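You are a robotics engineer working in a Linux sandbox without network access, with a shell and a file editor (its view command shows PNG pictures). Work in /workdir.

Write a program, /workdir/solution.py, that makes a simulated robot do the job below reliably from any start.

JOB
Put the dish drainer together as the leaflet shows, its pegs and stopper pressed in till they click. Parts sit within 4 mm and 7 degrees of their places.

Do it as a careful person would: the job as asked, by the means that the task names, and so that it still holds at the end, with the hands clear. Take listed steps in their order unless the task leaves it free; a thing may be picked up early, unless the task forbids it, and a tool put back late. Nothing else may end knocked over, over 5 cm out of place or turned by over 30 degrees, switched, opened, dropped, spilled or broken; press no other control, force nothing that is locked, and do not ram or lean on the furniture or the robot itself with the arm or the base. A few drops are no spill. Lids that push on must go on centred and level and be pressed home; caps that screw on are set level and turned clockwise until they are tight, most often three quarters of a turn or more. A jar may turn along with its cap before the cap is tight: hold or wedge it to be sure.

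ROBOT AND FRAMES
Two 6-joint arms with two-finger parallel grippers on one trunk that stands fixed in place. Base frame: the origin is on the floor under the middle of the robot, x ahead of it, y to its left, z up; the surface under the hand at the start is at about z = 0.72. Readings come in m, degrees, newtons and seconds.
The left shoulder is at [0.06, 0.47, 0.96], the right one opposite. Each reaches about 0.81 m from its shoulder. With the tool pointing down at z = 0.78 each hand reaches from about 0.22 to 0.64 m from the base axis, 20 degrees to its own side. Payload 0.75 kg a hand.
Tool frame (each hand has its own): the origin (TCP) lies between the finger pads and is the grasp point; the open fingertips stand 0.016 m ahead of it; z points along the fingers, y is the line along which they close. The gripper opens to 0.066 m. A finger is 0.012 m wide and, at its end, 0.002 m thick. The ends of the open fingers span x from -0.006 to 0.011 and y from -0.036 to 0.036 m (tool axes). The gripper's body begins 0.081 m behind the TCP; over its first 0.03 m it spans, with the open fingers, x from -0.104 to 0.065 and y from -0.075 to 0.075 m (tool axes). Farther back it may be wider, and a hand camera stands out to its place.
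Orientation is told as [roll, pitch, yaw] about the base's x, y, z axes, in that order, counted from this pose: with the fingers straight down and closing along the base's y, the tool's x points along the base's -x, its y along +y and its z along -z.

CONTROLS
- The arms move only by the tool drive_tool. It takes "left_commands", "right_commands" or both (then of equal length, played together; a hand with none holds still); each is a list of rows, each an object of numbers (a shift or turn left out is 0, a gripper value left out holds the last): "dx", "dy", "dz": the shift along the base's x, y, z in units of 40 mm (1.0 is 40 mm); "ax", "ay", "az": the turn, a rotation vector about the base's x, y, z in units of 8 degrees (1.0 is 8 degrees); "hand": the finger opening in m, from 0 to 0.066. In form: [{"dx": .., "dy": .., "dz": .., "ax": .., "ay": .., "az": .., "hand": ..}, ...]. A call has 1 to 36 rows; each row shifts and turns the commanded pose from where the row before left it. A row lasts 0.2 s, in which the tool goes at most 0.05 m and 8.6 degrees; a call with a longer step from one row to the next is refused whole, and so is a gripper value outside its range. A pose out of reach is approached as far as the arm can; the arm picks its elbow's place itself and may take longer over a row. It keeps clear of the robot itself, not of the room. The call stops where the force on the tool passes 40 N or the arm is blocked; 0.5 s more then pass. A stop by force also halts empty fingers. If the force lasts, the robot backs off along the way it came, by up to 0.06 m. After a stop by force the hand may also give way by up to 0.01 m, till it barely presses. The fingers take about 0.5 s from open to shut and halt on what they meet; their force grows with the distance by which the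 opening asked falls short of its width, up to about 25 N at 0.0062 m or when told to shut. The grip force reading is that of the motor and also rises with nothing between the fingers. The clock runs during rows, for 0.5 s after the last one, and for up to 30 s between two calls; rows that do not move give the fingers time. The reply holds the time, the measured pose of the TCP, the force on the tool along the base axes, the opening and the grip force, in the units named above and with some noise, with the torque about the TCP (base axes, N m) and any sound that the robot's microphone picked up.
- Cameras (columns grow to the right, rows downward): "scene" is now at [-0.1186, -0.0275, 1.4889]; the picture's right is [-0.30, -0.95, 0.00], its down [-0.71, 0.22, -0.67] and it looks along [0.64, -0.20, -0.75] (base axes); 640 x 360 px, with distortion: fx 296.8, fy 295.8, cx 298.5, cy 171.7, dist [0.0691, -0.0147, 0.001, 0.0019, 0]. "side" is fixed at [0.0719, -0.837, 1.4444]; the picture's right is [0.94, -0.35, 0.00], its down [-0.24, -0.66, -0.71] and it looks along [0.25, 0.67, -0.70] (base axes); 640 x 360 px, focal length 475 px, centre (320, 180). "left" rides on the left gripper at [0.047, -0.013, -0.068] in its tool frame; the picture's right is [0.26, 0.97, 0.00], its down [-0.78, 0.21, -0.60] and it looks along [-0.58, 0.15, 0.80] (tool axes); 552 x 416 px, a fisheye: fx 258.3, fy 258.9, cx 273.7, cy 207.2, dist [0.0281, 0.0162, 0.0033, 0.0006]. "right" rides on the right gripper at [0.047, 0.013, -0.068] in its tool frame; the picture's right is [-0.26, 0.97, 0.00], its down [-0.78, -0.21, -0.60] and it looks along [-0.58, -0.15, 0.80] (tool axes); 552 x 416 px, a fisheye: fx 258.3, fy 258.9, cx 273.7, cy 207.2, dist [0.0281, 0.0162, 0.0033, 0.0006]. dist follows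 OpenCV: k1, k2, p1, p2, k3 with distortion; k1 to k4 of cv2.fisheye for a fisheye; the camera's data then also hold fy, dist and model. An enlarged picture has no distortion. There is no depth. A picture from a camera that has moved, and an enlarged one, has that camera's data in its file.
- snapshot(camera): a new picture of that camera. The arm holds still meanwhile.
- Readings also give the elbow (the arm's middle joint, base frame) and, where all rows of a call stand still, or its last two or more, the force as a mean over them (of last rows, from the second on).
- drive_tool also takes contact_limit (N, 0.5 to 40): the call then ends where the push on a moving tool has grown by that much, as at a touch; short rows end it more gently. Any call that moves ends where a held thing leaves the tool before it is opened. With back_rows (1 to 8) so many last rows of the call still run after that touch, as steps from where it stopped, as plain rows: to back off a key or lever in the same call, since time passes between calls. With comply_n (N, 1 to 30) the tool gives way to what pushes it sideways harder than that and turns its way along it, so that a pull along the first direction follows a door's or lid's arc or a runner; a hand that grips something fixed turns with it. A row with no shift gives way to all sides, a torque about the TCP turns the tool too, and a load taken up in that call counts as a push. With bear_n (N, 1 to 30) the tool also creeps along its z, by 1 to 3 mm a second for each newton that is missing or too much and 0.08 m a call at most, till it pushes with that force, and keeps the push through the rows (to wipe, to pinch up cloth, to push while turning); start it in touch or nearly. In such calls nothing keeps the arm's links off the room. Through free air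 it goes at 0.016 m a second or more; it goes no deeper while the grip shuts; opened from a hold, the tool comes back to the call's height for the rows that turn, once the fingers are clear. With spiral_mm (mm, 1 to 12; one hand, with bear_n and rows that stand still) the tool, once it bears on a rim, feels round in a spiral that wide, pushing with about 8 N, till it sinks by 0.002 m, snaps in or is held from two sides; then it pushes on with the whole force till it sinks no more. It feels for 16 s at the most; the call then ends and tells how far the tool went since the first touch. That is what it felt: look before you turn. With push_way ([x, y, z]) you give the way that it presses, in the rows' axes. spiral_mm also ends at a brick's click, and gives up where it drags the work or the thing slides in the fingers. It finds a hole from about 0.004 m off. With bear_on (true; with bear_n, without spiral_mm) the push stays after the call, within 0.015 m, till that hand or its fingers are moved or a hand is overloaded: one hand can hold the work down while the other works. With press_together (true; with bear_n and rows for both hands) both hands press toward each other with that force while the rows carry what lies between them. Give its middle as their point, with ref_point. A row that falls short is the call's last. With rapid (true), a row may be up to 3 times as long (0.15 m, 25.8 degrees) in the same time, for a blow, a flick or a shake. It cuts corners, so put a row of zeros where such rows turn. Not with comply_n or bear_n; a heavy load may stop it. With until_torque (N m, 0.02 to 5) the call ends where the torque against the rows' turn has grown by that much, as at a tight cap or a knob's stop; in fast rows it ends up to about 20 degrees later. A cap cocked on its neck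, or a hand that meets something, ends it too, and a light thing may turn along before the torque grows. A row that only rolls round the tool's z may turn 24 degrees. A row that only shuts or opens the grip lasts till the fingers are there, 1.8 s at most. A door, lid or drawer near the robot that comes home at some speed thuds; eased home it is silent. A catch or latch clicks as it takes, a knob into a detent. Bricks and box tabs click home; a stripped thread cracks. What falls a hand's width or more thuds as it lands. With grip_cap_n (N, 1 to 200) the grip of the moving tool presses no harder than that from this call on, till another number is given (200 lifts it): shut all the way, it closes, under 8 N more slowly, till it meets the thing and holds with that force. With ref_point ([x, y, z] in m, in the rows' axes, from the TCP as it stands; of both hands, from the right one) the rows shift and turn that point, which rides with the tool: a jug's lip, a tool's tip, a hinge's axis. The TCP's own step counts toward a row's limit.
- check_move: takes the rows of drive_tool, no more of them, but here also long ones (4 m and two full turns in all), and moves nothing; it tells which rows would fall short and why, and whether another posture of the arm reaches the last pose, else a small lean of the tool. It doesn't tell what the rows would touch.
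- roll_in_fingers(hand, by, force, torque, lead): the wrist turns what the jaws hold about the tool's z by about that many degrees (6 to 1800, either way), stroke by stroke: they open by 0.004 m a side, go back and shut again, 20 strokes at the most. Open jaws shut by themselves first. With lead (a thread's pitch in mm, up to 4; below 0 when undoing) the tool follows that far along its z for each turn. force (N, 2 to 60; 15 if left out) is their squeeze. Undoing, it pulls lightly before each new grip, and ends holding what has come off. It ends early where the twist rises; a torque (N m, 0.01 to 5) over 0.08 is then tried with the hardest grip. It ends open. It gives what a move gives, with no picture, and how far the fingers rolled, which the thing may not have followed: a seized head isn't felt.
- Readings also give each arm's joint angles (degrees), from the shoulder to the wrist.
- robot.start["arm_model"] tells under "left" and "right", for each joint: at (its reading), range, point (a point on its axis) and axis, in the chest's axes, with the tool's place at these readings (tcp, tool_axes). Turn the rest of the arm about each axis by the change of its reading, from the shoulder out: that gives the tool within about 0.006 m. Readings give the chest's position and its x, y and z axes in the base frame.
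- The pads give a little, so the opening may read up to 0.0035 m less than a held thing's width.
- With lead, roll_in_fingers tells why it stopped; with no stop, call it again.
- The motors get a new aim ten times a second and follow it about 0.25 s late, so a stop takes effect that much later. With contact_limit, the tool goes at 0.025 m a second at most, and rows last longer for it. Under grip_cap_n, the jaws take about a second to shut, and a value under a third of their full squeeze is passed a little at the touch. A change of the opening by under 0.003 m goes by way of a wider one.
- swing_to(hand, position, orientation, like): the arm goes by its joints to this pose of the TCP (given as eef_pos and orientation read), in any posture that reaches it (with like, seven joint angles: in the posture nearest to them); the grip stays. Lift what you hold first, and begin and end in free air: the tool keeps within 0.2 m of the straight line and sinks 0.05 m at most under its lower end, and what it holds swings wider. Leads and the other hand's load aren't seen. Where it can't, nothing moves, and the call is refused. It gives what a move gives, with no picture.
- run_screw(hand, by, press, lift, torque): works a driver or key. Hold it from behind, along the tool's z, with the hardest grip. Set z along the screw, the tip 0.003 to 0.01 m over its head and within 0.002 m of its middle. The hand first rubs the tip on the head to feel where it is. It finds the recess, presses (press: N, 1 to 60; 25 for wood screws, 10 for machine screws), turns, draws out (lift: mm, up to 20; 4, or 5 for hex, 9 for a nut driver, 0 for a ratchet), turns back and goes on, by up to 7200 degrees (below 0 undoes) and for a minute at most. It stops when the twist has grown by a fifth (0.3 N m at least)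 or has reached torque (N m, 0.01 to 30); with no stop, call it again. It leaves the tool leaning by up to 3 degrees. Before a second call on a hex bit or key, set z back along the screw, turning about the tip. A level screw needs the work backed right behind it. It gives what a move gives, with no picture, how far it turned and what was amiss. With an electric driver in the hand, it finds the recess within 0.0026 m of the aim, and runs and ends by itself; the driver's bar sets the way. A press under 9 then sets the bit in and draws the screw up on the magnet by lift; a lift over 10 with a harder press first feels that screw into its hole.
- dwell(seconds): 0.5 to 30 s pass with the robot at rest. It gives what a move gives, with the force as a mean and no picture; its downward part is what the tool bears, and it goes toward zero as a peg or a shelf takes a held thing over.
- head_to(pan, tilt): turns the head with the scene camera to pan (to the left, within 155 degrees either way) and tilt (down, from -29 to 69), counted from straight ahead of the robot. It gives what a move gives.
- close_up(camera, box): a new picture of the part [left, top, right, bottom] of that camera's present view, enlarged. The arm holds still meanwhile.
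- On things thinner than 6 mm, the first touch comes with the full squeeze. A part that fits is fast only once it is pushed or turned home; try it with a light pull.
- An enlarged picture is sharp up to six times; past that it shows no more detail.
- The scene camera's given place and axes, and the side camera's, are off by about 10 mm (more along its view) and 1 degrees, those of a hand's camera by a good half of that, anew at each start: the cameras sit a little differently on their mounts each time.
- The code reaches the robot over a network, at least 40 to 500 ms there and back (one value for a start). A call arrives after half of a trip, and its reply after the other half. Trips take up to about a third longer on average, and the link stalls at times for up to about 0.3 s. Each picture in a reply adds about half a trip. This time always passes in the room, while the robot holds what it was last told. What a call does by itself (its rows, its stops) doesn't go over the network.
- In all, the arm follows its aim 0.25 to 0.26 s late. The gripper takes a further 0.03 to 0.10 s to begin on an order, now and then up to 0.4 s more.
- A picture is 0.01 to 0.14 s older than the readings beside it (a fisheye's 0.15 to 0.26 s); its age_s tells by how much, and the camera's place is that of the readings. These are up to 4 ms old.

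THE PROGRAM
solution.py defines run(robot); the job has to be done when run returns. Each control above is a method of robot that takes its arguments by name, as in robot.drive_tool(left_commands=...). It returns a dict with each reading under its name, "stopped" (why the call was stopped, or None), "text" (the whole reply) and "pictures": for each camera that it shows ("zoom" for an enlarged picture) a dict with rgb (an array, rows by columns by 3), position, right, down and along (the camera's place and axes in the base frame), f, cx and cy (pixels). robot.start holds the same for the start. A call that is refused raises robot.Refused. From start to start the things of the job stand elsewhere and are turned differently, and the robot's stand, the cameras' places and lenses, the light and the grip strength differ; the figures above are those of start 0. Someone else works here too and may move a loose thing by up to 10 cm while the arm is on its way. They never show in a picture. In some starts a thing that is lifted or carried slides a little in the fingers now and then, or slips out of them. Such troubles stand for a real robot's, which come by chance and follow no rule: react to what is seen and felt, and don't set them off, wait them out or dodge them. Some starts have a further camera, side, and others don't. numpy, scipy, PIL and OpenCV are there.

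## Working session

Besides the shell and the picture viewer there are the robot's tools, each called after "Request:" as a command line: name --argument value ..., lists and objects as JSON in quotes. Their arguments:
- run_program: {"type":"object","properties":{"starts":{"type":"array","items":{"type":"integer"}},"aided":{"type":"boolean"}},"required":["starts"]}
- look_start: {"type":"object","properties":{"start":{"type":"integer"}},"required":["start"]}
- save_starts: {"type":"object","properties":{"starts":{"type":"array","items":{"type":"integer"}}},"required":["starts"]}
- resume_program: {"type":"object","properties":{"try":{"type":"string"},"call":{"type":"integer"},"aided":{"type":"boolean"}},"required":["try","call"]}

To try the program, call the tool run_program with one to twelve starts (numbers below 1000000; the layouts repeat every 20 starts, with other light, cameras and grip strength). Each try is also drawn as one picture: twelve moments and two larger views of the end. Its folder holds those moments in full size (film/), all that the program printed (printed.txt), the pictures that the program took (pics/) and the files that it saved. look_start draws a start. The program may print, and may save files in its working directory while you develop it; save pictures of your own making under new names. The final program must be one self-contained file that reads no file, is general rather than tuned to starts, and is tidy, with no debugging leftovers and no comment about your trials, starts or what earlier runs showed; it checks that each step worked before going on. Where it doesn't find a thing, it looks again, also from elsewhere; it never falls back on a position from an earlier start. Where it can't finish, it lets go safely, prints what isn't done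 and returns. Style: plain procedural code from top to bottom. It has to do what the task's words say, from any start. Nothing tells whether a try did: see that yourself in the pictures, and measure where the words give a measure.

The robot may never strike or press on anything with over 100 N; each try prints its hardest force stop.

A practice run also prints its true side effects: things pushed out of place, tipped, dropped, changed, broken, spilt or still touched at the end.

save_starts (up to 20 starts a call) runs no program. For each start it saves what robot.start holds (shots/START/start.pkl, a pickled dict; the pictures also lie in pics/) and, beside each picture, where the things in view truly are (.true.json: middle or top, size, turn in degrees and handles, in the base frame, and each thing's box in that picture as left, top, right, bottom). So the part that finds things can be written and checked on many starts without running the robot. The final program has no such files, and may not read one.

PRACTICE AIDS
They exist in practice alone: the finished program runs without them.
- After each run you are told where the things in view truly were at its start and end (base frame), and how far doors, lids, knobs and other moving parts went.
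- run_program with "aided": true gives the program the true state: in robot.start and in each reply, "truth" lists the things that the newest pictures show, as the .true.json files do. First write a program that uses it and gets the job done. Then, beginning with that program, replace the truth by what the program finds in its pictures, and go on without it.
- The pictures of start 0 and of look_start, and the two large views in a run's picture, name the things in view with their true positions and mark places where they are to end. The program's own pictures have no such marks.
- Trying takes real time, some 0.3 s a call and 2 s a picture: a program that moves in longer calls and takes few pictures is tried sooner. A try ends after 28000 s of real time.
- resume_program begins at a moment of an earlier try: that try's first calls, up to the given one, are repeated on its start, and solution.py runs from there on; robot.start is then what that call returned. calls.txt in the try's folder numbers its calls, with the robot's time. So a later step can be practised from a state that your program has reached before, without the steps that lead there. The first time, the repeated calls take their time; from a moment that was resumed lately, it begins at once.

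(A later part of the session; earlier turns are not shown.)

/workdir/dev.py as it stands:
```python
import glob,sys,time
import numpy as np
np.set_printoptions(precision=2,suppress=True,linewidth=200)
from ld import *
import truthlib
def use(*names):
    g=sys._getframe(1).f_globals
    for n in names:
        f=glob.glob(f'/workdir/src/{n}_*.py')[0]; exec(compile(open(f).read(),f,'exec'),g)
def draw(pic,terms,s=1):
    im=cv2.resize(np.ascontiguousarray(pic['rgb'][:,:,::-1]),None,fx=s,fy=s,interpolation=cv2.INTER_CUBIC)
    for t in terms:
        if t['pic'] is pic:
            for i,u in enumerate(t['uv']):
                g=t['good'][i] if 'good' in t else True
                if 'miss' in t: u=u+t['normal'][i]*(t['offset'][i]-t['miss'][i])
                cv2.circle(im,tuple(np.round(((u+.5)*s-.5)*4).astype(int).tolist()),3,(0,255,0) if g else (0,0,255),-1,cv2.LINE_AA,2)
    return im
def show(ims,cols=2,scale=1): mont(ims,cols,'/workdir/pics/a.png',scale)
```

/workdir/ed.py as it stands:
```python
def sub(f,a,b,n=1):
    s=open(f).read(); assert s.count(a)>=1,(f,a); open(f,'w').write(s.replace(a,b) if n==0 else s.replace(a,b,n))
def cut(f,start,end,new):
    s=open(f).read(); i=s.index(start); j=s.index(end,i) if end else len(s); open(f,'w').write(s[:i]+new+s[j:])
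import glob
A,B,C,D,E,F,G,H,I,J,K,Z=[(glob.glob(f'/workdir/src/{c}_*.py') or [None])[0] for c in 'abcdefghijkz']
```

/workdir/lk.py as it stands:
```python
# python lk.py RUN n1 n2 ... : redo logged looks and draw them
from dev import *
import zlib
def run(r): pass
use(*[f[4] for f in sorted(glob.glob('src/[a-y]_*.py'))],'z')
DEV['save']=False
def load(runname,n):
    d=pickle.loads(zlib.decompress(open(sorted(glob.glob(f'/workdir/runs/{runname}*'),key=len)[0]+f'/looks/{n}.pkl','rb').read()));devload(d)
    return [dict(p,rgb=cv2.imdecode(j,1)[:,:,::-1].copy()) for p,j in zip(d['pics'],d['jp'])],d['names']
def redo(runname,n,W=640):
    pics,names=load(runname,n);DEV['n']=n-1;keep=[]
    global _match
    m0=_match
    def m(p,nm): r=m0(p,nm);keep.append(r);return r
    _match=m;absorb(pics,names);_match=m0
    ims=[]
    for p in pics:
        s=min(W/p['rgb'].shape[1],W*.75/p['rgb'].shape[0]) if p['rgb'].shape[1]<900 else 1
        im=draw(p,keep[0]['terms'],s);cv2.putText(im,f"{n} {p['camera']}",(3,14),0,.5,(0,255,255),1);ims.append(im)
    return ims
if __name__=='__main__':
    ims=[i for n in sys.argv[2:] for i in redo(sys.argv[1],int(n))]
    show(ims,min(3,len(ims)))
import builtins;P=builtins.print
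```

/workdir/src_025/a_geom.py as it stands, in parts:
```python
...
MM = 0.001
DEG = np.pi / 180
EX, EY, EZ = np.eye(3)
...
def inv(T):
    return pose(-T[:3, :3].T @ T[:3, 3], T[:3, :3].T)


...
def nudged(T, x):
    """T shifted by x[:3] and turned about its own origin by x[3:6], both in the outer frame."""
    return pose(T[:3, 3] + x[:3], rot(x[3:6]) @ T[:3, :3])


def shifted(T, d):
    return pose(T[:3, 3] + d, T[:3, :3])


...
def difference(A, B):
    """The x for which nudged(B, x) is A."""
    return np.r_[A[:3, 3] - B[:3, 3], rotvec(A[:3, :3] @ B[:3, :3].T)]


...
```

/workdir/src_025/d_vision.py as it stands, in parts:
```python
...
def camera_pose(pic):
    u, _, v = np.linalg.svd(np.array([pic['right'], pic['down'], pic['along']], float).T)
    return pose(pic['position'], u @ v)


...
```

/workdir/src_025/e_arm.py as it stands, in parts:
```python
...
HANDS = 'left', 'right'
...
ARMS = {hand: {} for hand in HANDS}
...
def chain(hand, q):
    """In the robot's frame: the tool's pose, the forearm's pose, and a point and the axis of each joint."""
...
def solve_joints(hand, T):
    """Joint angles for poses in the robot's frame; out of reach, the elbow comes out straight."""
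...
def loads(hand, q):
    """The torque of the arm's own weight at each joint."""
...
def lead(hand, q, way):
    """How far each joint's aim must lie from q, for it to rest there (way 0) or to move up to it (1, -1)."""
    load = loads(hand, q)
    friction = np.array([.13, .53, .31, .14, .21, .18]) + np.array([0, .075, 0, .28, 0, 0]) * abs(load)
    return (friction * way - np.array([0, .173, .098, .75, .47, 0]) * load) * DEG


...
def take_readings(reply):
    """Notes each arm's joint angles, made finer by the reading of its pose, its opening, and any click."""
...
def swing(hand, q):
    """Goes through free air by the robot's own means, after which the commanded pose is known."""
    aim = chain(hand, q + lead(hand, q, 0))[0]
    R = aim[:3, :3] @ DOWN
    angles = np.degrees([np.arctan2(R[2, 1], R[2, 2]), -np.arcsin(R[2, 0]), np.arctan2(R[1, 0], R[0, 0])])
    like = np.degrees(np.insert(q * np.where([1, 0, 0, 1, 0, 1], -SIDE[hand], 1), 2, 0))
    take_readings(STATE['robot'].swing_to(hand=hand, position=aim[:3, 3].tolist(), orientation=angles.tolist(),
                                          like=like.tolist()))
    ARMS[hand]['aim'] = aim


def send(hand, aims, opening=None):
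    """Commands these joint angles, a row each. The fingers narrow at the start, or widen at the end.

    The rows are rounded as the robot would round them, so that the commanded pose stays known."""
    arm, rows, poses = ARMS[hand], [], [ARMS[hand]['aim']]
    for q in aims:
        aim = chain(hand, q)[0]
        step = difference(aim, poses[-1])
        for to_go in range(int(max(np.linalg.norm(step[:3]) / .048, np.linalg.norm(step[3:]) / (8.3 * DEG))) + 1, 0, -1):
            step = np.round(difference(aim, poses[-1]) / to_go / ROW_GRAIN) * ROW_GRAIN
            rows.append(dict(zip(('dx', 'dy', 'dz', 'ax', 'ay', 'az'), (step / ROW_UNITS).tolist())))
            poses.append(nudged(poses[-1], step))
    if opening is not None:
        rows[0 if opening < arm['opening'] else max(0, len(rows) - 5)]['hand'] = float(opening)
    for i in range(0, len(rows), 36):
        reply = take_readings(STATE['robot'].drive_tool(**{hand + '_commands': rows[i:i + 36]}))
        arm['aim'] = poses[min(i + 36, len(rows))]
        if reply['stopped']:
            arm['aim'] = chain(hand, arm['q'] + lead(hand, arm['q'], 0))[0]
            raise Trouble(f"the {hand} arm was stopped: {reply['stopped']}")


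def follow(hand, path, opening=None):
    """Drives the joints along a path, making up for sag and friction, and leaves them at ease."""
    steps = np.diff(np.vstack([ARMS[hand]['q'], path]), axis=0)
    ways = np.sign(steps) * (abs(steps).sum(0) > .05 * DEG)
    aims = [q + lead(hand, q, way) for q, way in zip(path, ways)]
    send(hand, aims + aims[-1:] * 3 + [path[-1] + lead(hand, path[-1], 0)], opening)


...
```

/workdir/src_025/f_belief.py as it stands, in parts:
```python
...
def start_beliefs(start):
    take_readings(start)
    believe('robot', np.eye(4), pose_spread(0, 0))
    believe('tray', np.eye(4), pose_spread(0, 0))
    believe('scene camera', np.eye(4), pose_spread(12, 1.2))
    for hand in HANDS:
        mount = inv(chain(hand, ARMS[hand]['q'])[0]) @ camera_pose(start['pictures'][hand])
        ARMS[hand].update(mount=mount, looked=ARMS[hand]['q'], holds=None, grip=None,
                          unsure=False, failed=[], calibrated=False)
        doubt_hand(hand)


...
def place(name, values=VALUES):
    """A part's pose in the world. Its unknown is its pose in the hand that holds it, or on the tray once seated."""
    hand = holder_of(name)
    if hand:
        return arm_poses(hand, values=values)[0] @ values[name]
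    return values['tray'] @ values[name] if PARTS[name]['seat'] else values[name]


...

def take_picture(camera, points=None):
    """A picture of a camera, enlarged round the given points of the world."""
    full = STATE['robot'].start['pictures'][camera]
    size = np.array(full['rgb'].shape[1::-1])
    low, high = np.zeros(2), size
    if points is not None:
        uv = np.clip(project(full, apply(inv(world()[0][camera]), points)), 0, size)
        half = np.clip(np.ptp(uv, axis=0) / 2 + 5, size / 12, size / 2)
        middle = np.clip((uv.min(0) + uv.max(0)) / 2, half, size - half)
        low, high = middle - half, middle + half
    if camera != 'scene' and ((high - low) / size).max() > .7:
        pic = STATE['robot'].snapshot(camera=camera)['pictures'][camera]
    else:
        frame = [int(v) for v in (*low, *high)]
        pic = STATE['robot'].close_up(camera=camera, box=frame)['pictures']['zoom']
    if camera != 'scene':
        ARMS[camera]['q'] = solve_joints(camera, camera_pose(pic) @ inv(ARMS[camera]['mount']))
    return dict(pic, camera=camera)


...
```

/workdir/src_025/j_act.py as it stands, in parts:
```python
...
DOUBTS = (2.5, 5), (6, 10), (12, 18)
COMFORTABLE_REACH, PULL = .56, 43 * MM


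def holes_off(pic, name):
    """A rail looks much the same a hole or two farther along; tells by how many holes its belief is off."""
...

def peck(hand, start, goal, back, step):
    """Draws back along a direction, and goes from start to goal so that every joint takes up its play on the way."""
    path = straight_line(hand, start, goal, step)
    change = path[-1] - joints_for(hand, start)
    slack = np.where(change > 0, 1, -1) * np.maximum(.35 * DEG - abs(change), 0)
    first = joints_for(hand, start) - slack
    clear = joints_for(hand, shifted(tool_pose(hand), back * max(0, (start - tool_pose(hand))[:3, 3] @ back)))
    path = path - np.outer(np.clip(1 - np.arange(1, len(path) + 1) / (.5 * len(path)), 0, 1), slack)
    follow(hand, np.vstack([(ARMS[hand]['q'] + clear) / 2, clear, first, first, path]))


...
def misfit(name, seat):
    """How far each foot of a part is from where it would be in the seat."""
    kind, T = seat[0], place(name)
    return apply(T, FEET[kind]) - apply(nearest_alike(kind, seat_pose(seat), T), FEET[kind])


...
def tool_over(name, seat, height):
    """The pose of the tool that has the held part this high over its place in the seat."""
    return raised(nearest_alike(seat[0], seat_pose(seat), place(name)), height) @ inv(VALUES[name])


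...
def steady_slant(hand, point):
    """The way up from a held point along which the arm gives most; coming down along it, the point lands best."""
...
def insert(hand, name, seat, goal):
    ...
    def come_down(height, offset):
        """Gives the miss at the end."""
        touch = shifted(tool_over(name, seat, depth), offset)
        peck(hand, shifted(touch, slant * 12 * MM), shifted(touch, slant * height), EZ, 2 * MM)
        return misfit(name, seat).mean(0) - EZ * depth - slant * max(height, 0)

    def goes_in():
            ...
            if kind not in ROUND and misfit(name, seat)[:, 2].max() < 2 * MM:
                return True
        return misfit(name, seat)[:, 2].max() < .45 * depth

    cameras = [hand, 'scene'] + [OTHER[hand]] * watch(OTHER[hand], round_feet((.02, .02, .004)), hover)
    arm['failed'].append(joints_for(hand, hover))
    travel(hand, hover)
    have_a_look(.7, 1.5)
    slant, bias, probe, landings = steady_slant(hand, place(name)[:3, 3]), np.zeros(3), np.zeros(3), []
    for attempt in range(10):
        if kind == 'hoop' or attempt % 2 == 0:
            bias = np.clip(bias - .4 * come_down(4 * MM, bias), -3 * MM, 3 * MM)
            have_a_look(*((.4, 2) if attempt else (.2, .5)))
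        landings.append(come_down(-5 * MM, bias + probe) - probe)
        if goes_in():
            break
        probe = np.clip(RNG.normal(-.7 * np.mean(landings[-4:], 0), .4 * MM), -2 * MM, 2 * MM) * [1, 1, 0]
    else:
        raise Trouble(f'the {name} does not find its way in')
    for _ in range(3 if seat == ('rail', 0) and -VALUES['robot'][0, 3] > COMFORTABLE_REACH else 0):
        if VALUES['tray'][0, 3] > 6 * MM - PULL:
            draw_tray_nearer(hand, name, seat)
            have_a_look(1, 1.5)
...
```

```bash
cd /workdir && awk '/divider., 0/{f=1} f' runs/025_start312/out.txt | cut -c1-190 | sed -n 20,75p; cat tv.py; python tv.py 025_start312 1.5 | tail -22
```

```text
[680 1323s] peck [  0.6   2.  102.7   0.6   2.  102.9] tilt [-1.1 -0.5]
[683 1323s] L168 r:tray=104/209 r:cup1=23/25 r:divider1=52/54 s:tray=106/162 s:cup1=154/219 s:divider1=120/147 l:tray=0/7 l:cup1=244/265 l:divider1=79/82 odd 0.9 l0.0mm/0.04 r0.5mm/0.11  1.0
[683 1323s] held [  1.    3.1 103.    1.    3.1 103.3] tilt [-1.3 -0.6]
[684 1330s] PECK [ 0.1 -0.2 94.1  0.2 -0.2 94.4] tilt [-1.1 -0.6]
[685 1334s] PECK [ 0.5 -0.5 94.9  0.5 -0.5 95.3] tilt [-1.3 -0.6]
[686 1337s] peck [  1.2   2.8 104.5   1.    2.8 104.8] tilt [-1.4 -0.6]
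[689 1337s] L169 r:tray=108/209 r:cup1=20/22 r:divider1=54/55 s:tray=94/151 s:cup1=148/218 s:divider1=126/147 l:tray=0/7 l:cup1=247/267 l:divider1=78/81 odd 1.0 l0.1mm/0.03 r0.1mm/0.04  1.5s
[689 1337s] held [  0.9   3.4 104.7   0.8   3.4 105. ] tilt [-1.5 -0.6]
[690 1344s] PECK [-1.5 -1.7 90.9 -1.5 -1.7 91.2] tilt [-0.8 -0.5]
[691 1349s] PECK [ 0.8 -1.1 96.4  0.8 -1.1 96.7] tilt [-1.4 -0.6]
[692 1352s] peck [ -0.2   2.1 104.7  -0.3   2.1 105.1] tilt [-1.2 -0.6]
[695 1352s] L170 r:tray=111/208 r:cup1=24/25 r:divider1=54/54 s:tray=106/167 s:cup1=155/220 s:divider1=115/147 l:tray=0/7 l:cup1=250/268 l:divider1=77/80 odd 1.0 l0.0mm/0.02 r0.2mm/0.06  1.1
[695 1352s] held [ -0.2   2.6 105.1  -0.3   2.5 105.3] tilt [-1.3 -0.4]
[696 1358s] PECK [ 0.8 -0.2 98.5  0.7 -0.2 99. ] tilt [-1.6 -0.9]
[697 1363s] PECK [-0.  -0.8 94.5 -0.1 -0.8 94.8] tilt [-1.4 -0.6]
[698 1366s] peck [  1.2   1.9 106.    1.1   1.9 106.3] tilt [-1.8 -0.6]
[701 1366s] L171 r:tray=112/209 r:cup1=21/21 r:divider1=29/54 s:tray=93/154 s:cup1=154/219 s:divider1=99/147 l:tray=1/10 l:cup1=249/269 l:divider1=79/82 odd 2.0 l0.1mm/0.02 r0.4mm/0.15  2.3s
[701 1366s] held [  0.5   2.4 105.8   0.6   2.4 106. ] tilt [-1.5 -0.4]
[702 1374s] PECK [ 0.1 -0.2 97.5  0.  -0.2 98. ] tilt [-1.6 -0.8]
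[703 1378s] PECK [-0.3 -1.2 97.3 -0.3 -1.2 97.7] tilt [-1.5 -0.7]
[703 1378s] PRINT Trouble: the divider 1 does not find its way in
[703 1378s] RECOVER
[706 1390s] ===== ('divider', 0)
[706 1390s] INSERT right divider 1 z [-0.02  0.78 -0.63] q [22. 62. 41. 50. 69. 92.]
[713 1402s] L172 r:tray=106/209 r:cup1=23/25 r:divider1=51/54 s:tray=93/155 s:cup1=160/223 s:divider1=112/147 l:tray=0/3 l:cup1=256/268 l:divider1=104/108 odd 1.3 l0.6mm/0.12 r0.3mm/0.22  1.
[713 1402s] held [  0.6   0.5 108.9   0.6   0.5 109.2] tilt [-0.7 -0.5]
[713 1402s] slant [-0.06  0.44  1.  ]
[714 1408s] peck [  2.3   4.  109.9   2.1   4.  110.2] tilt [-1.6 -0.6]
[717 1408s] L173 r:tray=110/206 r:cup1=6/6 r:divider1=53/54 s:tray=91/156 s:cup1=151/222 s:divider1=107/147 l:tray=0/3 l:cup1=259/269 l:divider1=108/110 odd 1.1 l0.1mm/0.04 r0.1mm/0.06  1.1s
[717 1408s] held [  2.4   4.9 109.7   2.3   4.9 110. ] tilt [-1.8 -0.7]
[718 1415s] PECK [ 2.7 -2.  95.9  2.7 -2.  96.2] tilt [-1.6 -0.6]
[719 1419s] PECK [ 0.3 -0.6 94.2  0.4 -0.6 94.4] tilt [-1.3 -0.5]
[720 1423s] peck [  1.4   2.  103.8   1.4   2.  104.1] tilt [-1.4 -0.6]
[723 1423s] L174 r:tray=109/207 r:cup1=21/23 r:divider1=54/55 s:tray=106/172 s:cup1=154/222 s:divider1=110/147 l:tray=0/4 l:cup1=251/266 l:divider1=113/116 odd 0.8 l0.1mm/0.03 r0.3mm/0.07  0
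[723 1423s] held [  1.8   3.1 104.    1.7   3.1 104.4] tilt [-1.6 -0.7]
[724 1429s] PECK [-0.8  0.3 92.1 -0.9  0.3 92.4] tilt [-1.2 -0.5]
[725 1433s] PECK [-1.  -0.6 91.9 -0.9 -0.6 92.1] tilt [-1.  -0.5]
[726 1437s] peck [  0.3   2.2 103.4   0.3   2.2 103.7] tilt [-1.3 -0.6]
[729 1437s] L175 r:tray=109/209 r:cup1=23/25 r:divider1=53/54 s:tray=107/174 s:cup1=154/220 s:divider1=106/147 l:tray=0/4 l:cup1=252/268 l:divider1=114/118 odd 0.9 l0.2mm/0.03 r0.3mm/0.06  0
[729 1437s] held [  0.2   2.6 103.6   0.2   2.6 103.8] tilt [-1.5 -0.4]
[730 1443s] PECK [ 1.2  0.4 97.8  1.1  0.3 98.3] tilt [-1.6 -0.7]
[731 1448s] PECK [-0.9 -1.  93.4 -0.9 -1.  93.7] tilt [-1.2 -0.5]
[732 1451s] peck [ -0.    1.8 103.4   0.    1.8 103.6] tilt [-1.3 -0.5]
[735 1451s] L176 r:tray=112/211 r:cup1=26/29 r:divider1=54/55 s:tray=106/173 s:cup1=156/220 s:divider1=115/147 l:tray=0/4 l:cup1=252/268 l:divider1=115/118 odd 0.7 l0.1mm/0.01 r0.1mm/0.02  0
[735 1451s] held [ -0.1   2.1 103.3  -0.    2.1 103.5] tilt [-1.4 -0.3]
[736 1457s] PECK [ 1.4 -1.1 97.7  1.5 -1.1 98.1] tilt [-1.5 -0.7]
[737 1462s] PECK [ 0.6  0.8 98.8  0.5  0.8 99.3] tilt [-1.6 -0.8]
[738 1465s] peck [  0.5   2.  104.7   0.4   2.  105. ] tilt [-1.6 -0.6]
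[741 1465s] L177 r:tray=108/208 r:cup1=23/23 r:divider1=54/54 s:tray=107/174 s:cup1=155/221 s:divider1=100/147 l:tray=0/4 l:cup1=253/268 l:divider1=116/118 odd 1.3 l0.1mm/0.02 r0.2mm/0.06  0
[741 1465s] held [  0.8   2.6 104.4   0.7   2.6 104.8] tilt [-1.8 -0.6]
[742 1471s] PECK [-0.1 -1.8 95.1 -0.2 -1.8 95.4] tilt [-1.4 -0.5]
[743 1475s] PECK [-0.6 -1.5 93.5 -0.7 -1.5 93.8] tilt [-1.4 -0.4]
[743 1475s] PRINT Trouble: the divider 1 does not find its way in
[743 1475s] RECOVER
[746 1488s] ===== ('divider', 0)
[746 1488s] INSERT right divider 1 z [-0.02  0.77 -0.63] q [22. 62. 41. 49. 70. 93.]
# python tv.py RUN [limit mm]: belief (before each look) against truth, in the tray's first frame
from lk import *
import lk,re
G=vars(lk)
KIND={'rail':'bamboo rail','hoop':'plate hoop','peg':'glass peg','divider':'cup divider','cup':'cutlery cup','stopper':'drain stopper','tray':'drainer base'}
lim=float(sys.argv[2]) if len(sys.argv)>2 else 5
for d in sorted(glob.glob(f'runs/{sys.argv[1]}*')):
    ns=sorted(int(os.path.basename(f)[:-4]) for f in glob.glob(d+'/looks/[0-9]*.pkl'));B=None;out=[];last=None
    for n in ns:
        D=pickle.loads(zlib.decompress(open(f'{d}/looks/{n}.pkl','rb').read()));devload(D);tr=D['truth'] or []
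        if B is None:
            t=[t for t in tr if t['name']=='drainer base']
            if not t: continue
            B=np.r_[t[0]['centre'][:2],.73]
        for name in D['names']:
            if 'finger' in name or name=='tray': continue
            c=apply(place(name),SHAPES[kind_of(name)]['middle'])+B
            e=[(np.array(t['centre'])-c)/MM for t in tr if t['name']==KIND[kind_of(name)]]
            if not e: continue
            e=min(e,key=np.linalg.norm)
            if np.linalg.norm(e)>lim and (holder_of(name) or name==D['names'][-1]):
                if last and last[0]==name and np.linalg.norm(last[1]-e)<5 and n-last[2]<4: out[-1]=re.sub(r'(-\d+)?:',f'-{n}:',out[-1],count=1)
                else: out.append(f"L{n}:{name.replace(' ','')}{'*' if holder_of(name) else ''}({e[0]:.0f},{e[1]:.0f},{e[2]:.0f})")
                last=name,e,n
    G['_print'](d[-3:],*out,flush=True)
312 L14:cup1(-3,1,0) L19-22:stopper1(1,-1,-2) L24:cup1(-0,-0,-2) L32:rail1*(3,1,1) L39:cup1(0,-0,-2) L45:rail2*(-2,-1,-3) L46:rail2(-1,2,1) L47:cup1(-0,-0,-2) L53:rail2*(1,2,1) L57-60:cup1(0,-0,-2) L64-65:hoop6*(1,-0,1) L67:hoop6*(1,0,-0) L69:cup1(-6,2,3) L76:hoop1*(1,1,1) L78:cup1(-2,1,-1) L87:cup1(-2,1,-1) L94-95:hoop5*(1,2,0) L97:cup1(-2,1,-1) L101:hoop2*(1,-1,-1) L106:cup1(-2,1,-1) L107-113:hoop3(1,-1,-2) L116:cup1(-2,1,-1) L118-128:peg2(1,-0,-1) L129:cup1(-2,1,-1) L130-140:peg3(2,-1,-1) L141-142:cup1(-2,1,-1) L143:peg1(1,-0,-1) L147-149:peg1*(5,-3,-2) L155:cup1*(0,1,-2) L158:cup1*(6,-0,7) L159:cup1*(-4,2,-6) L160:cup1*(2,-0,1) L166-169:divider1*(-1,-2,-1) L180:divider1*(1,1,-1) L186-190:divider1*(-0,-2,-4) L191-194:divider1(46,-32,-54)
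```

```bash
cd /workdir && python lk.py 025_start312 167 170 >/dev/null
```

```text
(no output)
```

View /workdir/pics/a.png

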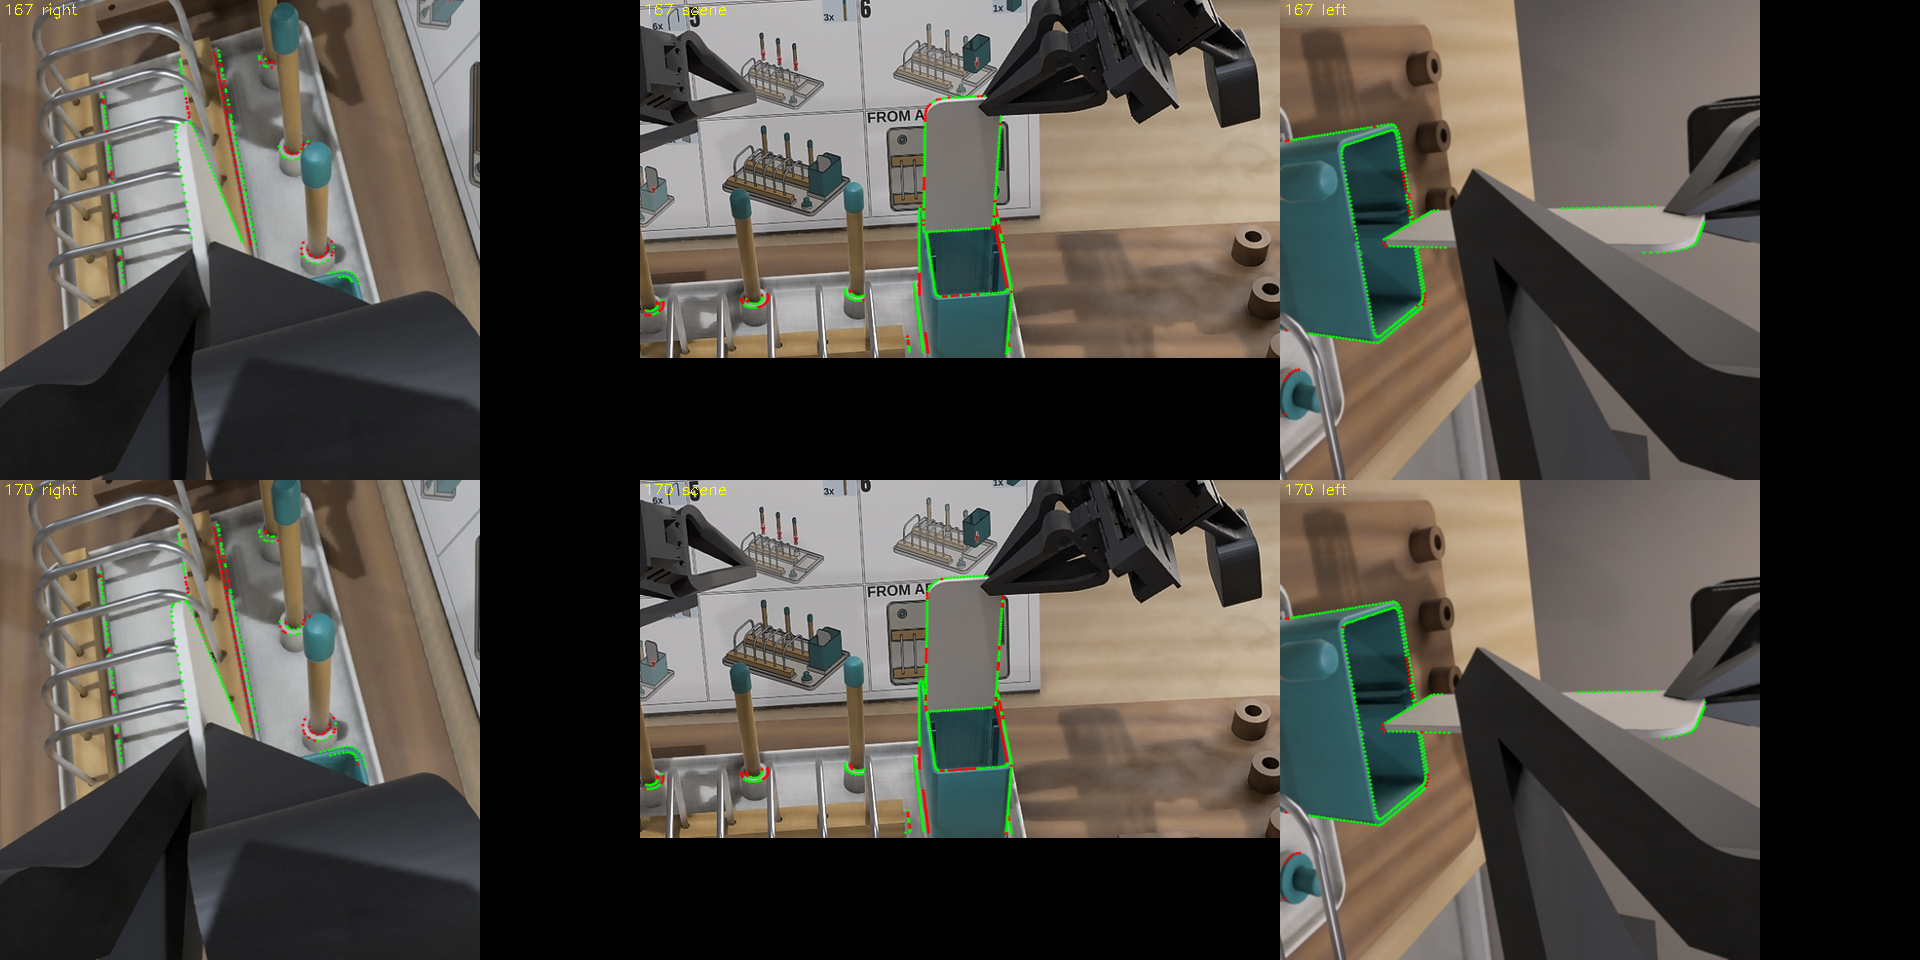

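```bash
cd /workdir && cat > t4.py <<'E'
from lk import *
for run in sorted(glob.glob(f'runs/{sys.argv[1]}*')):
    L=pickle.loads(zlib.decompress(open(f'{run}/log.pkl','rb').read()))
    for h in HANDS:
        R=[];Z=[]
        for name,kw,r in L:
            if name=='follow' and kw==h and 6<=len(r[1])<=11:
                q0,path,got,_=r
                if abs(path[2]-path[3]).max()>1e-9: continue
                d=path[-1]-path[3];way=np.sign(d)
                R.append(np.where(abs(d)>.3*DEG,(path[-1]-got)*way/DEG,np.nan));Z.append((chain(h,got)[0]-chain(h,path[-1])[0])[2,3]/MM)
        R=np.array(R);P(run[-3:],h[0],len(R),'short',np.nanmedian(R,0),'sd',np.nanstd(R,0),'z',np.percentile(Z,[5,50,95]).round(1))
        if len(sys.argv)>2: P(np.array(Z).round(0))
E
python t4.py 025 2>/dev/null; python t4.py 025_start312 1 2>/dev/null
```

```text
302 l 20 short [-0.02 -0.   -0.    0.01 -0.13  0.  ] sd [0.04 0.19 0.18 0.17 0.19 0.18] z [-1.2  0.7  3.6]
302 r 12 short [-0.02 -0.   -0.09 -0.04 -0.02  0.05] sd [0.05 0.1  0.21 0.22 0.23 0.17] z [-2.2 -0.5  0.5]
304 l 22 short [-0.02 -0.01 -0.02 -0.01  0.03 -0.01] sd [0.08 0.21 0.3  0.09 0.18 0.16] z [-1.8  0.1  4.5]
304 r 10 short [ 0.06  0.05 -0.01  0.03 -0.02  0.05] sd [0.05 0.33 0.22 0.2  0.12 0.19] z [-0.2  0.6  9.7]
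305 l 22 short [-0.01  0.05  0.08 -0.01  0.03 -0.07] sd [0.06 0.2  0.27 0.12 0.2  0.13] z [-1.7  0.8  3.9]
305 r 10 short [ 0.02 -0.01  0.04  0.03 -0.05 -0.08] sd [0.06 0.11 0.21 0.12 0.18 0.23] z [-2.  -0.2  0.6]
306 l 32 short [ 0.03 -0.07 -0.03  0.02 -0.08  0.  ] sd [0.07 0.27 0.37 0.13 0.27 0.16] z [-3.1  0.6  5.4]
306 r 11 short [-0.02  0.06  0.04  0.07  0.09  0.05] sd [0.08 0.13 0.24 0.15 0.12 0.22] z [-1.3  0.7  2.1]
307 l 18 short [-0.    0.06 -0.02  0.01 -0.07 -0.01] sd [0.06 0.16 0.23 0.17 0.19 0.21] z [-2.3  0.3  2.6]
307 r 17 short [ 0.01  0.02 -0.04  0.08 -0.02 -0.01] sd [0.07 0.13 0.11 0.19 0.12 0.19] z [-1.6 -0.1  1.8]
311 l 17 short [ 0.02 -0.03 -0.01  0.03 -0.02 -0.03] sd [0.06 0.14 0.17 0.11 0.15 0.12] z [-1.6  0.3  1.3]
311 r 13 short [-0.   -0.02  0.03 -0.04  0.01 -0.13] sd [0.06 0.12 0.21 0.09 0.25 0.14] z [-3.3 -0.4  1.8]
312 l 23 short [ 0.03 -0.03  0.05 -0.01  0.06  0.02] sd [0.05 0.16 0.25 0.13 0.2  0.16] z [-1.4  0.   2.8]
312 r 33 short [ 0.05 -0.91  0.05 -0.02 -0.06 -0.05] sd [0.04 0.51 0.31 0.11 0.19 0.21] z [ 0.  10.1 14.2]
313 l 19 short [-0.04 -0.08 -0.    0.01  0.03  0.02] sd [0.07 0.33 0.27 0.1  0.2  0.14] z [-0.6  1.1  8.1]
313 r 15 short [-0.    0.01 -0.22 -0.01 -0.08  0.02] sd [0.1  0.23 0.3  0.15 0.28 0.19] z [-2.   0.1  3.7]
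314 l 23 short [ 0.03 -0.11  0.01 -0.1   0.02  0.04] sd [0.06 0.26 0.27 0.15 0.26 0.18] z [-1.1  1.3  7.9]
314 r 14 short [ 0.01  0.02  0.03  0.   -0.01 -0.05] sd [0.05 0.18 0.29 0.23 0.2  0.22] z [-2.8  0.2  4.2]
315 l 21 short [-0.04 -0.06  0.01  0.03  0.02 -0.01] sd [0.07 0.21 0.23 0.09 0.16 0.12] z [-1.2  0.1  6. ]
315 r 13 short [-0.01 -0.11  0.2  -0.04 -0.07 -0.1 ] sd [0.07 0.2  0.29 0.18 0.23 0.25] z [-1.6 -0.2  4.6]
317 l 17 short [-0.01 -0.04  0.03 -0.02  0.06 -0.09] sd [0.05 0.17 0.17 0.18 0.12 0.19] z [-1.2  0.7  3.6]
317 r 14 short [-0.01 -0.02  0.04  0.11  0.04  0.14] sd [0.07 0.16 0.16 0.18 0.19 0.22] z [-2.2 -0.2  2.5]
318 l 33 short [ 0.03 -0.05  0.07  0.02  0.09 -0.02] sd [0.07 0.36 0.21 0.14 0.3  0.16] z [-0.5  0.7  5.9]
318 r 23 short [ 0.   -0.21 -0.05 -0.05 -0.18 -0.09] sd [0.04 0.43 0.24 0.31 0.23 0.34] z [-2.3  1.3 11.4]
312 l 23 short [ 0.03 -0.03  0.05 -0.01  0.06  0.02] sd [0.05 0.16 0.25 0.13 0.2  0.16] z [-1.4  0.   2.8]
[ 1. -0. -3. -1. -1.  1.  2.  0.  3.  1. -0.  1. -0. -1.  3. -0. -1. -0.  1.  0. -0.  0.  1.]
312 r 33 short [ 0.05 -0.91  0.05 -0.02 -0.06 -0.05] sd [0.04 0.51 0.31 0.11 0.19 0.21] z [ 0.  10.1 14.2]
[ 1.  1.  0. -0. -0.  0. 15. 10.  2.  0.  3.  7.  1. 12. 10. 11. 11. 13. 14. 11. 10. 10. 11. 14. 11. 14. 11. 11. 10. 14.  9. 10. 10.]
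```

```bash
cd /workdir && cat > t4.py <<'E'
from lk import *
X=[];Y=[];W=[]
for run in sorted(glob.glob(f'runs/025*')+glob.glob(f'runs/023*')):
    L=pickle.loads(zlib.decompress(open(f'{run}/log.pkl','rb').read()))
    for h in HANDS:
        prev=None
        for name,kw,r in L:
            if name=='follow' and kw==h and 8<=len(r[1])<=9:
                q0,path,got,_=r
                if abs(path[2]-path[3]).max()>1e-9: continue
                m=(got-path[-1])/DEG;way=np.sign(path[-1]-path[3])
                if prev and abs(prev[0]-path[-1]).max()<3*DEG: X.append(prev[1]);Y.append(m);W.append(way==prev[2])
                prev=path[-1],m,way
X,Y,W=map(np.array,(X,Y,W));P(len(X),W.mean(0))
for j in range(6):
    o=[]
    for sel in (abs(X[:,j])<.3,abs(X[:,j])>=.3):
        for w in (W[:,j],~W[:,j]):
            s=sel&w;o.append(f'{s.sum()}:{(X[s,j]*Y[s,j]).sum()/max((X[s,j]**2).sum(),1e-9):.2f}')
    P(j,'sd',X[:,j].std().round(2),o)
E
python t4.py
```

```text
120 [1. 1. 1. 1. 1. 1.]
0 sd 0.07 ['120:0.17', '0:0.00', '0:0.00', '0:0.00']
1 sd 0.42 ['59:0.78', '0:0.00', '61:0.91', '0:0.00']
2 sd 0.34 ['89:-0.05', '0:0.00', '31:0.24', '0:0.00']
3 sd 0.19 ['107:0.55', '0:0.00', '13:0.46', '0:0.00']
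4 sd 0.27 ['93:0.12', '0:0.00', '27:0.45', '0:0.00']
5 sd 0.23 ['100:0.35', '0:0.00', '20:0.33', '0:0.00']
```

```bash
cd /workdir && python - <<'E'
from ed import *
sub(E,'''def follow(hand, path, opening=None):
    """Drives the joints along a path, making up for sag and friction, and leaves them at ease."""''','''def follow(hand, path, opening=None, trims=0):
    """Drives the joints along a path, making up for sag and friction, and leaves them at ease."""''')
sub(E,'''    aims = [q + lead(hand, q, way) for q, way in zip(path, ways)]
''','''    aims = list(path + trims + [lead(hand, q, way) for q, way in zip(path, ways)])
''')
sub(J,'''def peck(hand, start, goal, back, step):
    """Draws back along a direction, and goes from start to goal so that every joint takes up its play on the way."""''','''def peck(hand, start, goal, back, step, trim=np.zeros(6)):
    """Draws back along a direction, and goes from start to goal so that every joint takes up its play on the way.

    The trim is added to the joints' aims on that last stretch. Gives by how much each joint has missed the goal."""''')
sub(J,'''    follow(hand, np.vstack([(ARMS[hand]['q'] + clear) / 2, clear, first, first, path]))
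''','''    way_back = [(ARMS[hand]['q'] + clear) / 2, clear, first, first]
    follow(hand, np.vstack([way_back, path]), trims=np.outer([0] * len(way_back) + [1] * len(path), trim))
    return ARMS[hand]['q'] - path[-1]
''')
sub(J,'''        """Gives the miss at the end."""
        touch = shifted(tool_over(name, seat, depth), offset)
        peck(hand, shifted(touch, slant * 12 * MM), shifted(touch, slant * height), EZ, 2 * MM)
        return misfit(name, seat).mean(0) - EZ * depth - slant * max(height, 0)
''','''        touch = shifted(tool_over(name, seat, depth), offset)
        return peck(hand, shifted(touch, slant * 12 * MM), shifted(touch, slant * height), EZ, 2 * MM, trim)
''')
sub(J,'''    slant, bias, probe, landings = steady_slant(hand, place(name)[:3, 3]), np.zeros(3), np.zeros(3), []''','''    slant, trim, probe, landings = steady_slant(hand, place(name)[:3, 3]), np.zeros(6), np.zeros(3), []''')
sub(J,'''            bias = np.clip(bias - .4 * come_down(4 * MM, bias), -3 * MM, 3 * MM)
''','''            trim = np.clip(trim - LASTING_SHARES * come_down(4 * MM, np.zeros(3)), -DEG, DEG)
''')
sub(J,'''        landings.append(come_down(-5 * MM, bias + probe) - probe)
''','''        come_down(-5 * MM, probe)
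        landings.append(misfit(name, seat).mean(0) - probe)
''')
sub(J,'''COMFORTABLE_REACH, PULL = .56, 43 * MM
''','''COMFORTABLE_REACH, PULL = .56, 43 * MM
# How much of each joint's miss is made up for when a short move is repeated.
LASTING_SHARES = np.array([.15, .6, .15, .4, .25, .3])
''')
sub(F,'''        ARMS[camera]['q'] = solve_joints(camera, camera_pose(pic) @ inv(ARMS[camera]['mount']))
''','''        note_creep(camera, pic)
''')
sub(F,'''def take_picture(camera, points=None):''','''def note_creep(hand, pic):
    """A camera's place tells whether its arm has crept since the last reading, once their steady offset is learnt."""
    arm = ARMS[hand]
    read, told = chain(hand, arm['q'])[0], camera_pose(pic) @ inv(arm['mount'])
    frames = np.c_[np.eye(3), read[:3, :3]]
    arm['offsets'] += frames.T @ np.c_[frames, difference(told, read).reshape(2, 3).T]
    steady = frames @ np.linalg.solve(arm['offsets'][:, :6] + .04 * np.eye(6), arm['offsets'][:, 6:])
    arm['q'] = solve_joints(hand, nudged(told, -steady.T.ravel()))


def take_picture(camera, points=None):''')
sub(F,'''ARMS[hand].update(mount=mount, looked=ARMS[hand]['q'], holds=None, grip=None,''','''ARMS[hand].update(mount=mount, offsets=np.zeros((6, 8)), looked=ARMS[hand]['q'], holds=None, grip=None,''')
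E
cat > t3.py <<'E'
from lk import *
for run in sorted(glob.glob(f'runs/{sys.argv[1]}*'))[:12:2]:
    L=pickle.loads(zlib.decompress(open(f'{run}/log.pkl','rb').read()))
    last=None;cams=set();D={h:[] for h in HANDS};n=0
    for h in HANDS: ARMS[h].update(offsets=np.zeros((6,8)),mount=np.eye(4))
    for name,kw,r in L:
        if name in('drive_tool','swing_to'): last=r;cams=set()
        elif name in('snapshot','close_up'): cams.add(kw['camera'])
        elif name=='look':
            for h in HANDS:
                if h in cams:
                    take_readings(last);A=chain(h,ARMS[h]['q'])[0];B=chain(h,r[h][0])[0]
                    note_creep(h,dict(position=B[:3,3],right=B[:3,0],down=B[:3,1],along=B[:3,2]))
                    D[h].append(difference(chain(h,ARMS[h]['q'])[0],A)/np.repeat([MM,DEG],3))
    for h in HANDS: P(run[-3:],h[0],np.sqrt(np.median(np.square(D[h]),0))*1.48,abs(np.array(D[h])).max(0))
E
python t3.py 025; python lk.py 025_start307 166 165 167
```

```text
302 l [0.15 0.18 0.2  0.03 0.02 0.03] [0.91 1.   1.48 0.33 0.26 0.17]
302 r [0.11 0.19 0.22 0.02 0.03 0.03] [0.41 0.37 0.49 0.12 0.18 0.16]
305 l [0.13 0.14 0.16 0.03 0.03 0.03] [0.76 0.39 0.67 0.17 0.24 0.15]
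305 r [0.12 0.11 0.15 0.02 0.02 0.02] [0.44 0.42 1.08 0.08 0.08 0.09]
307 l [0.13 0.18 0.13 0.02 0.03 0.03] [0.33 0.34 0.51 0.07 0.07 0.07]
307 r [0.13 0.15 0.16 0.02 0.02 0.03] [0.39 0.33 0.4  0.07 0.06 0.06]
312 l [0.17 0.14 0.14 0.02 0.02 0.03] [0.69 0.68 0.5  0.28 0.2  0.25]
312 r [0.11 0.11 0.15 0.03 0.02 0.04] [0.44 0.68 0.53 0.14 0.18 0.24]
314 l [0.16 0.13 0.14 0.03 0.03 0.03] [0.35 0.37 0.7  0.1  0.08 0.06]
314 r [0.09 0.1  0.19 0.03 0.03 0.03] [0.74 0.42 0.66 0.06 0.19 0.08]
317 l [0.15 0.14 0.14 0.03 0.03 0.03] [0.37 0.52 1.55 0.19 0.13 0.19]
317 r [0.16 0.14 0.17 0.03 0.03 0.03] [0.76 0.47 0.42 0.26 0.22 0.14]
[0 0s] L166 s:rail1=186/200 s:rail2=154/173 s:hoop2=144/157 odd 3.8   0.6s
[0 0s] L165 s:rail1=185/201 s:rail2=157/179 s:hoop4=136/161 odd 1.2   0.5s
[0 0s] L167 s:rail1=186/200 s:rail2=160/178 s:hoop6=158/178 odd 0.7   0.5s
```

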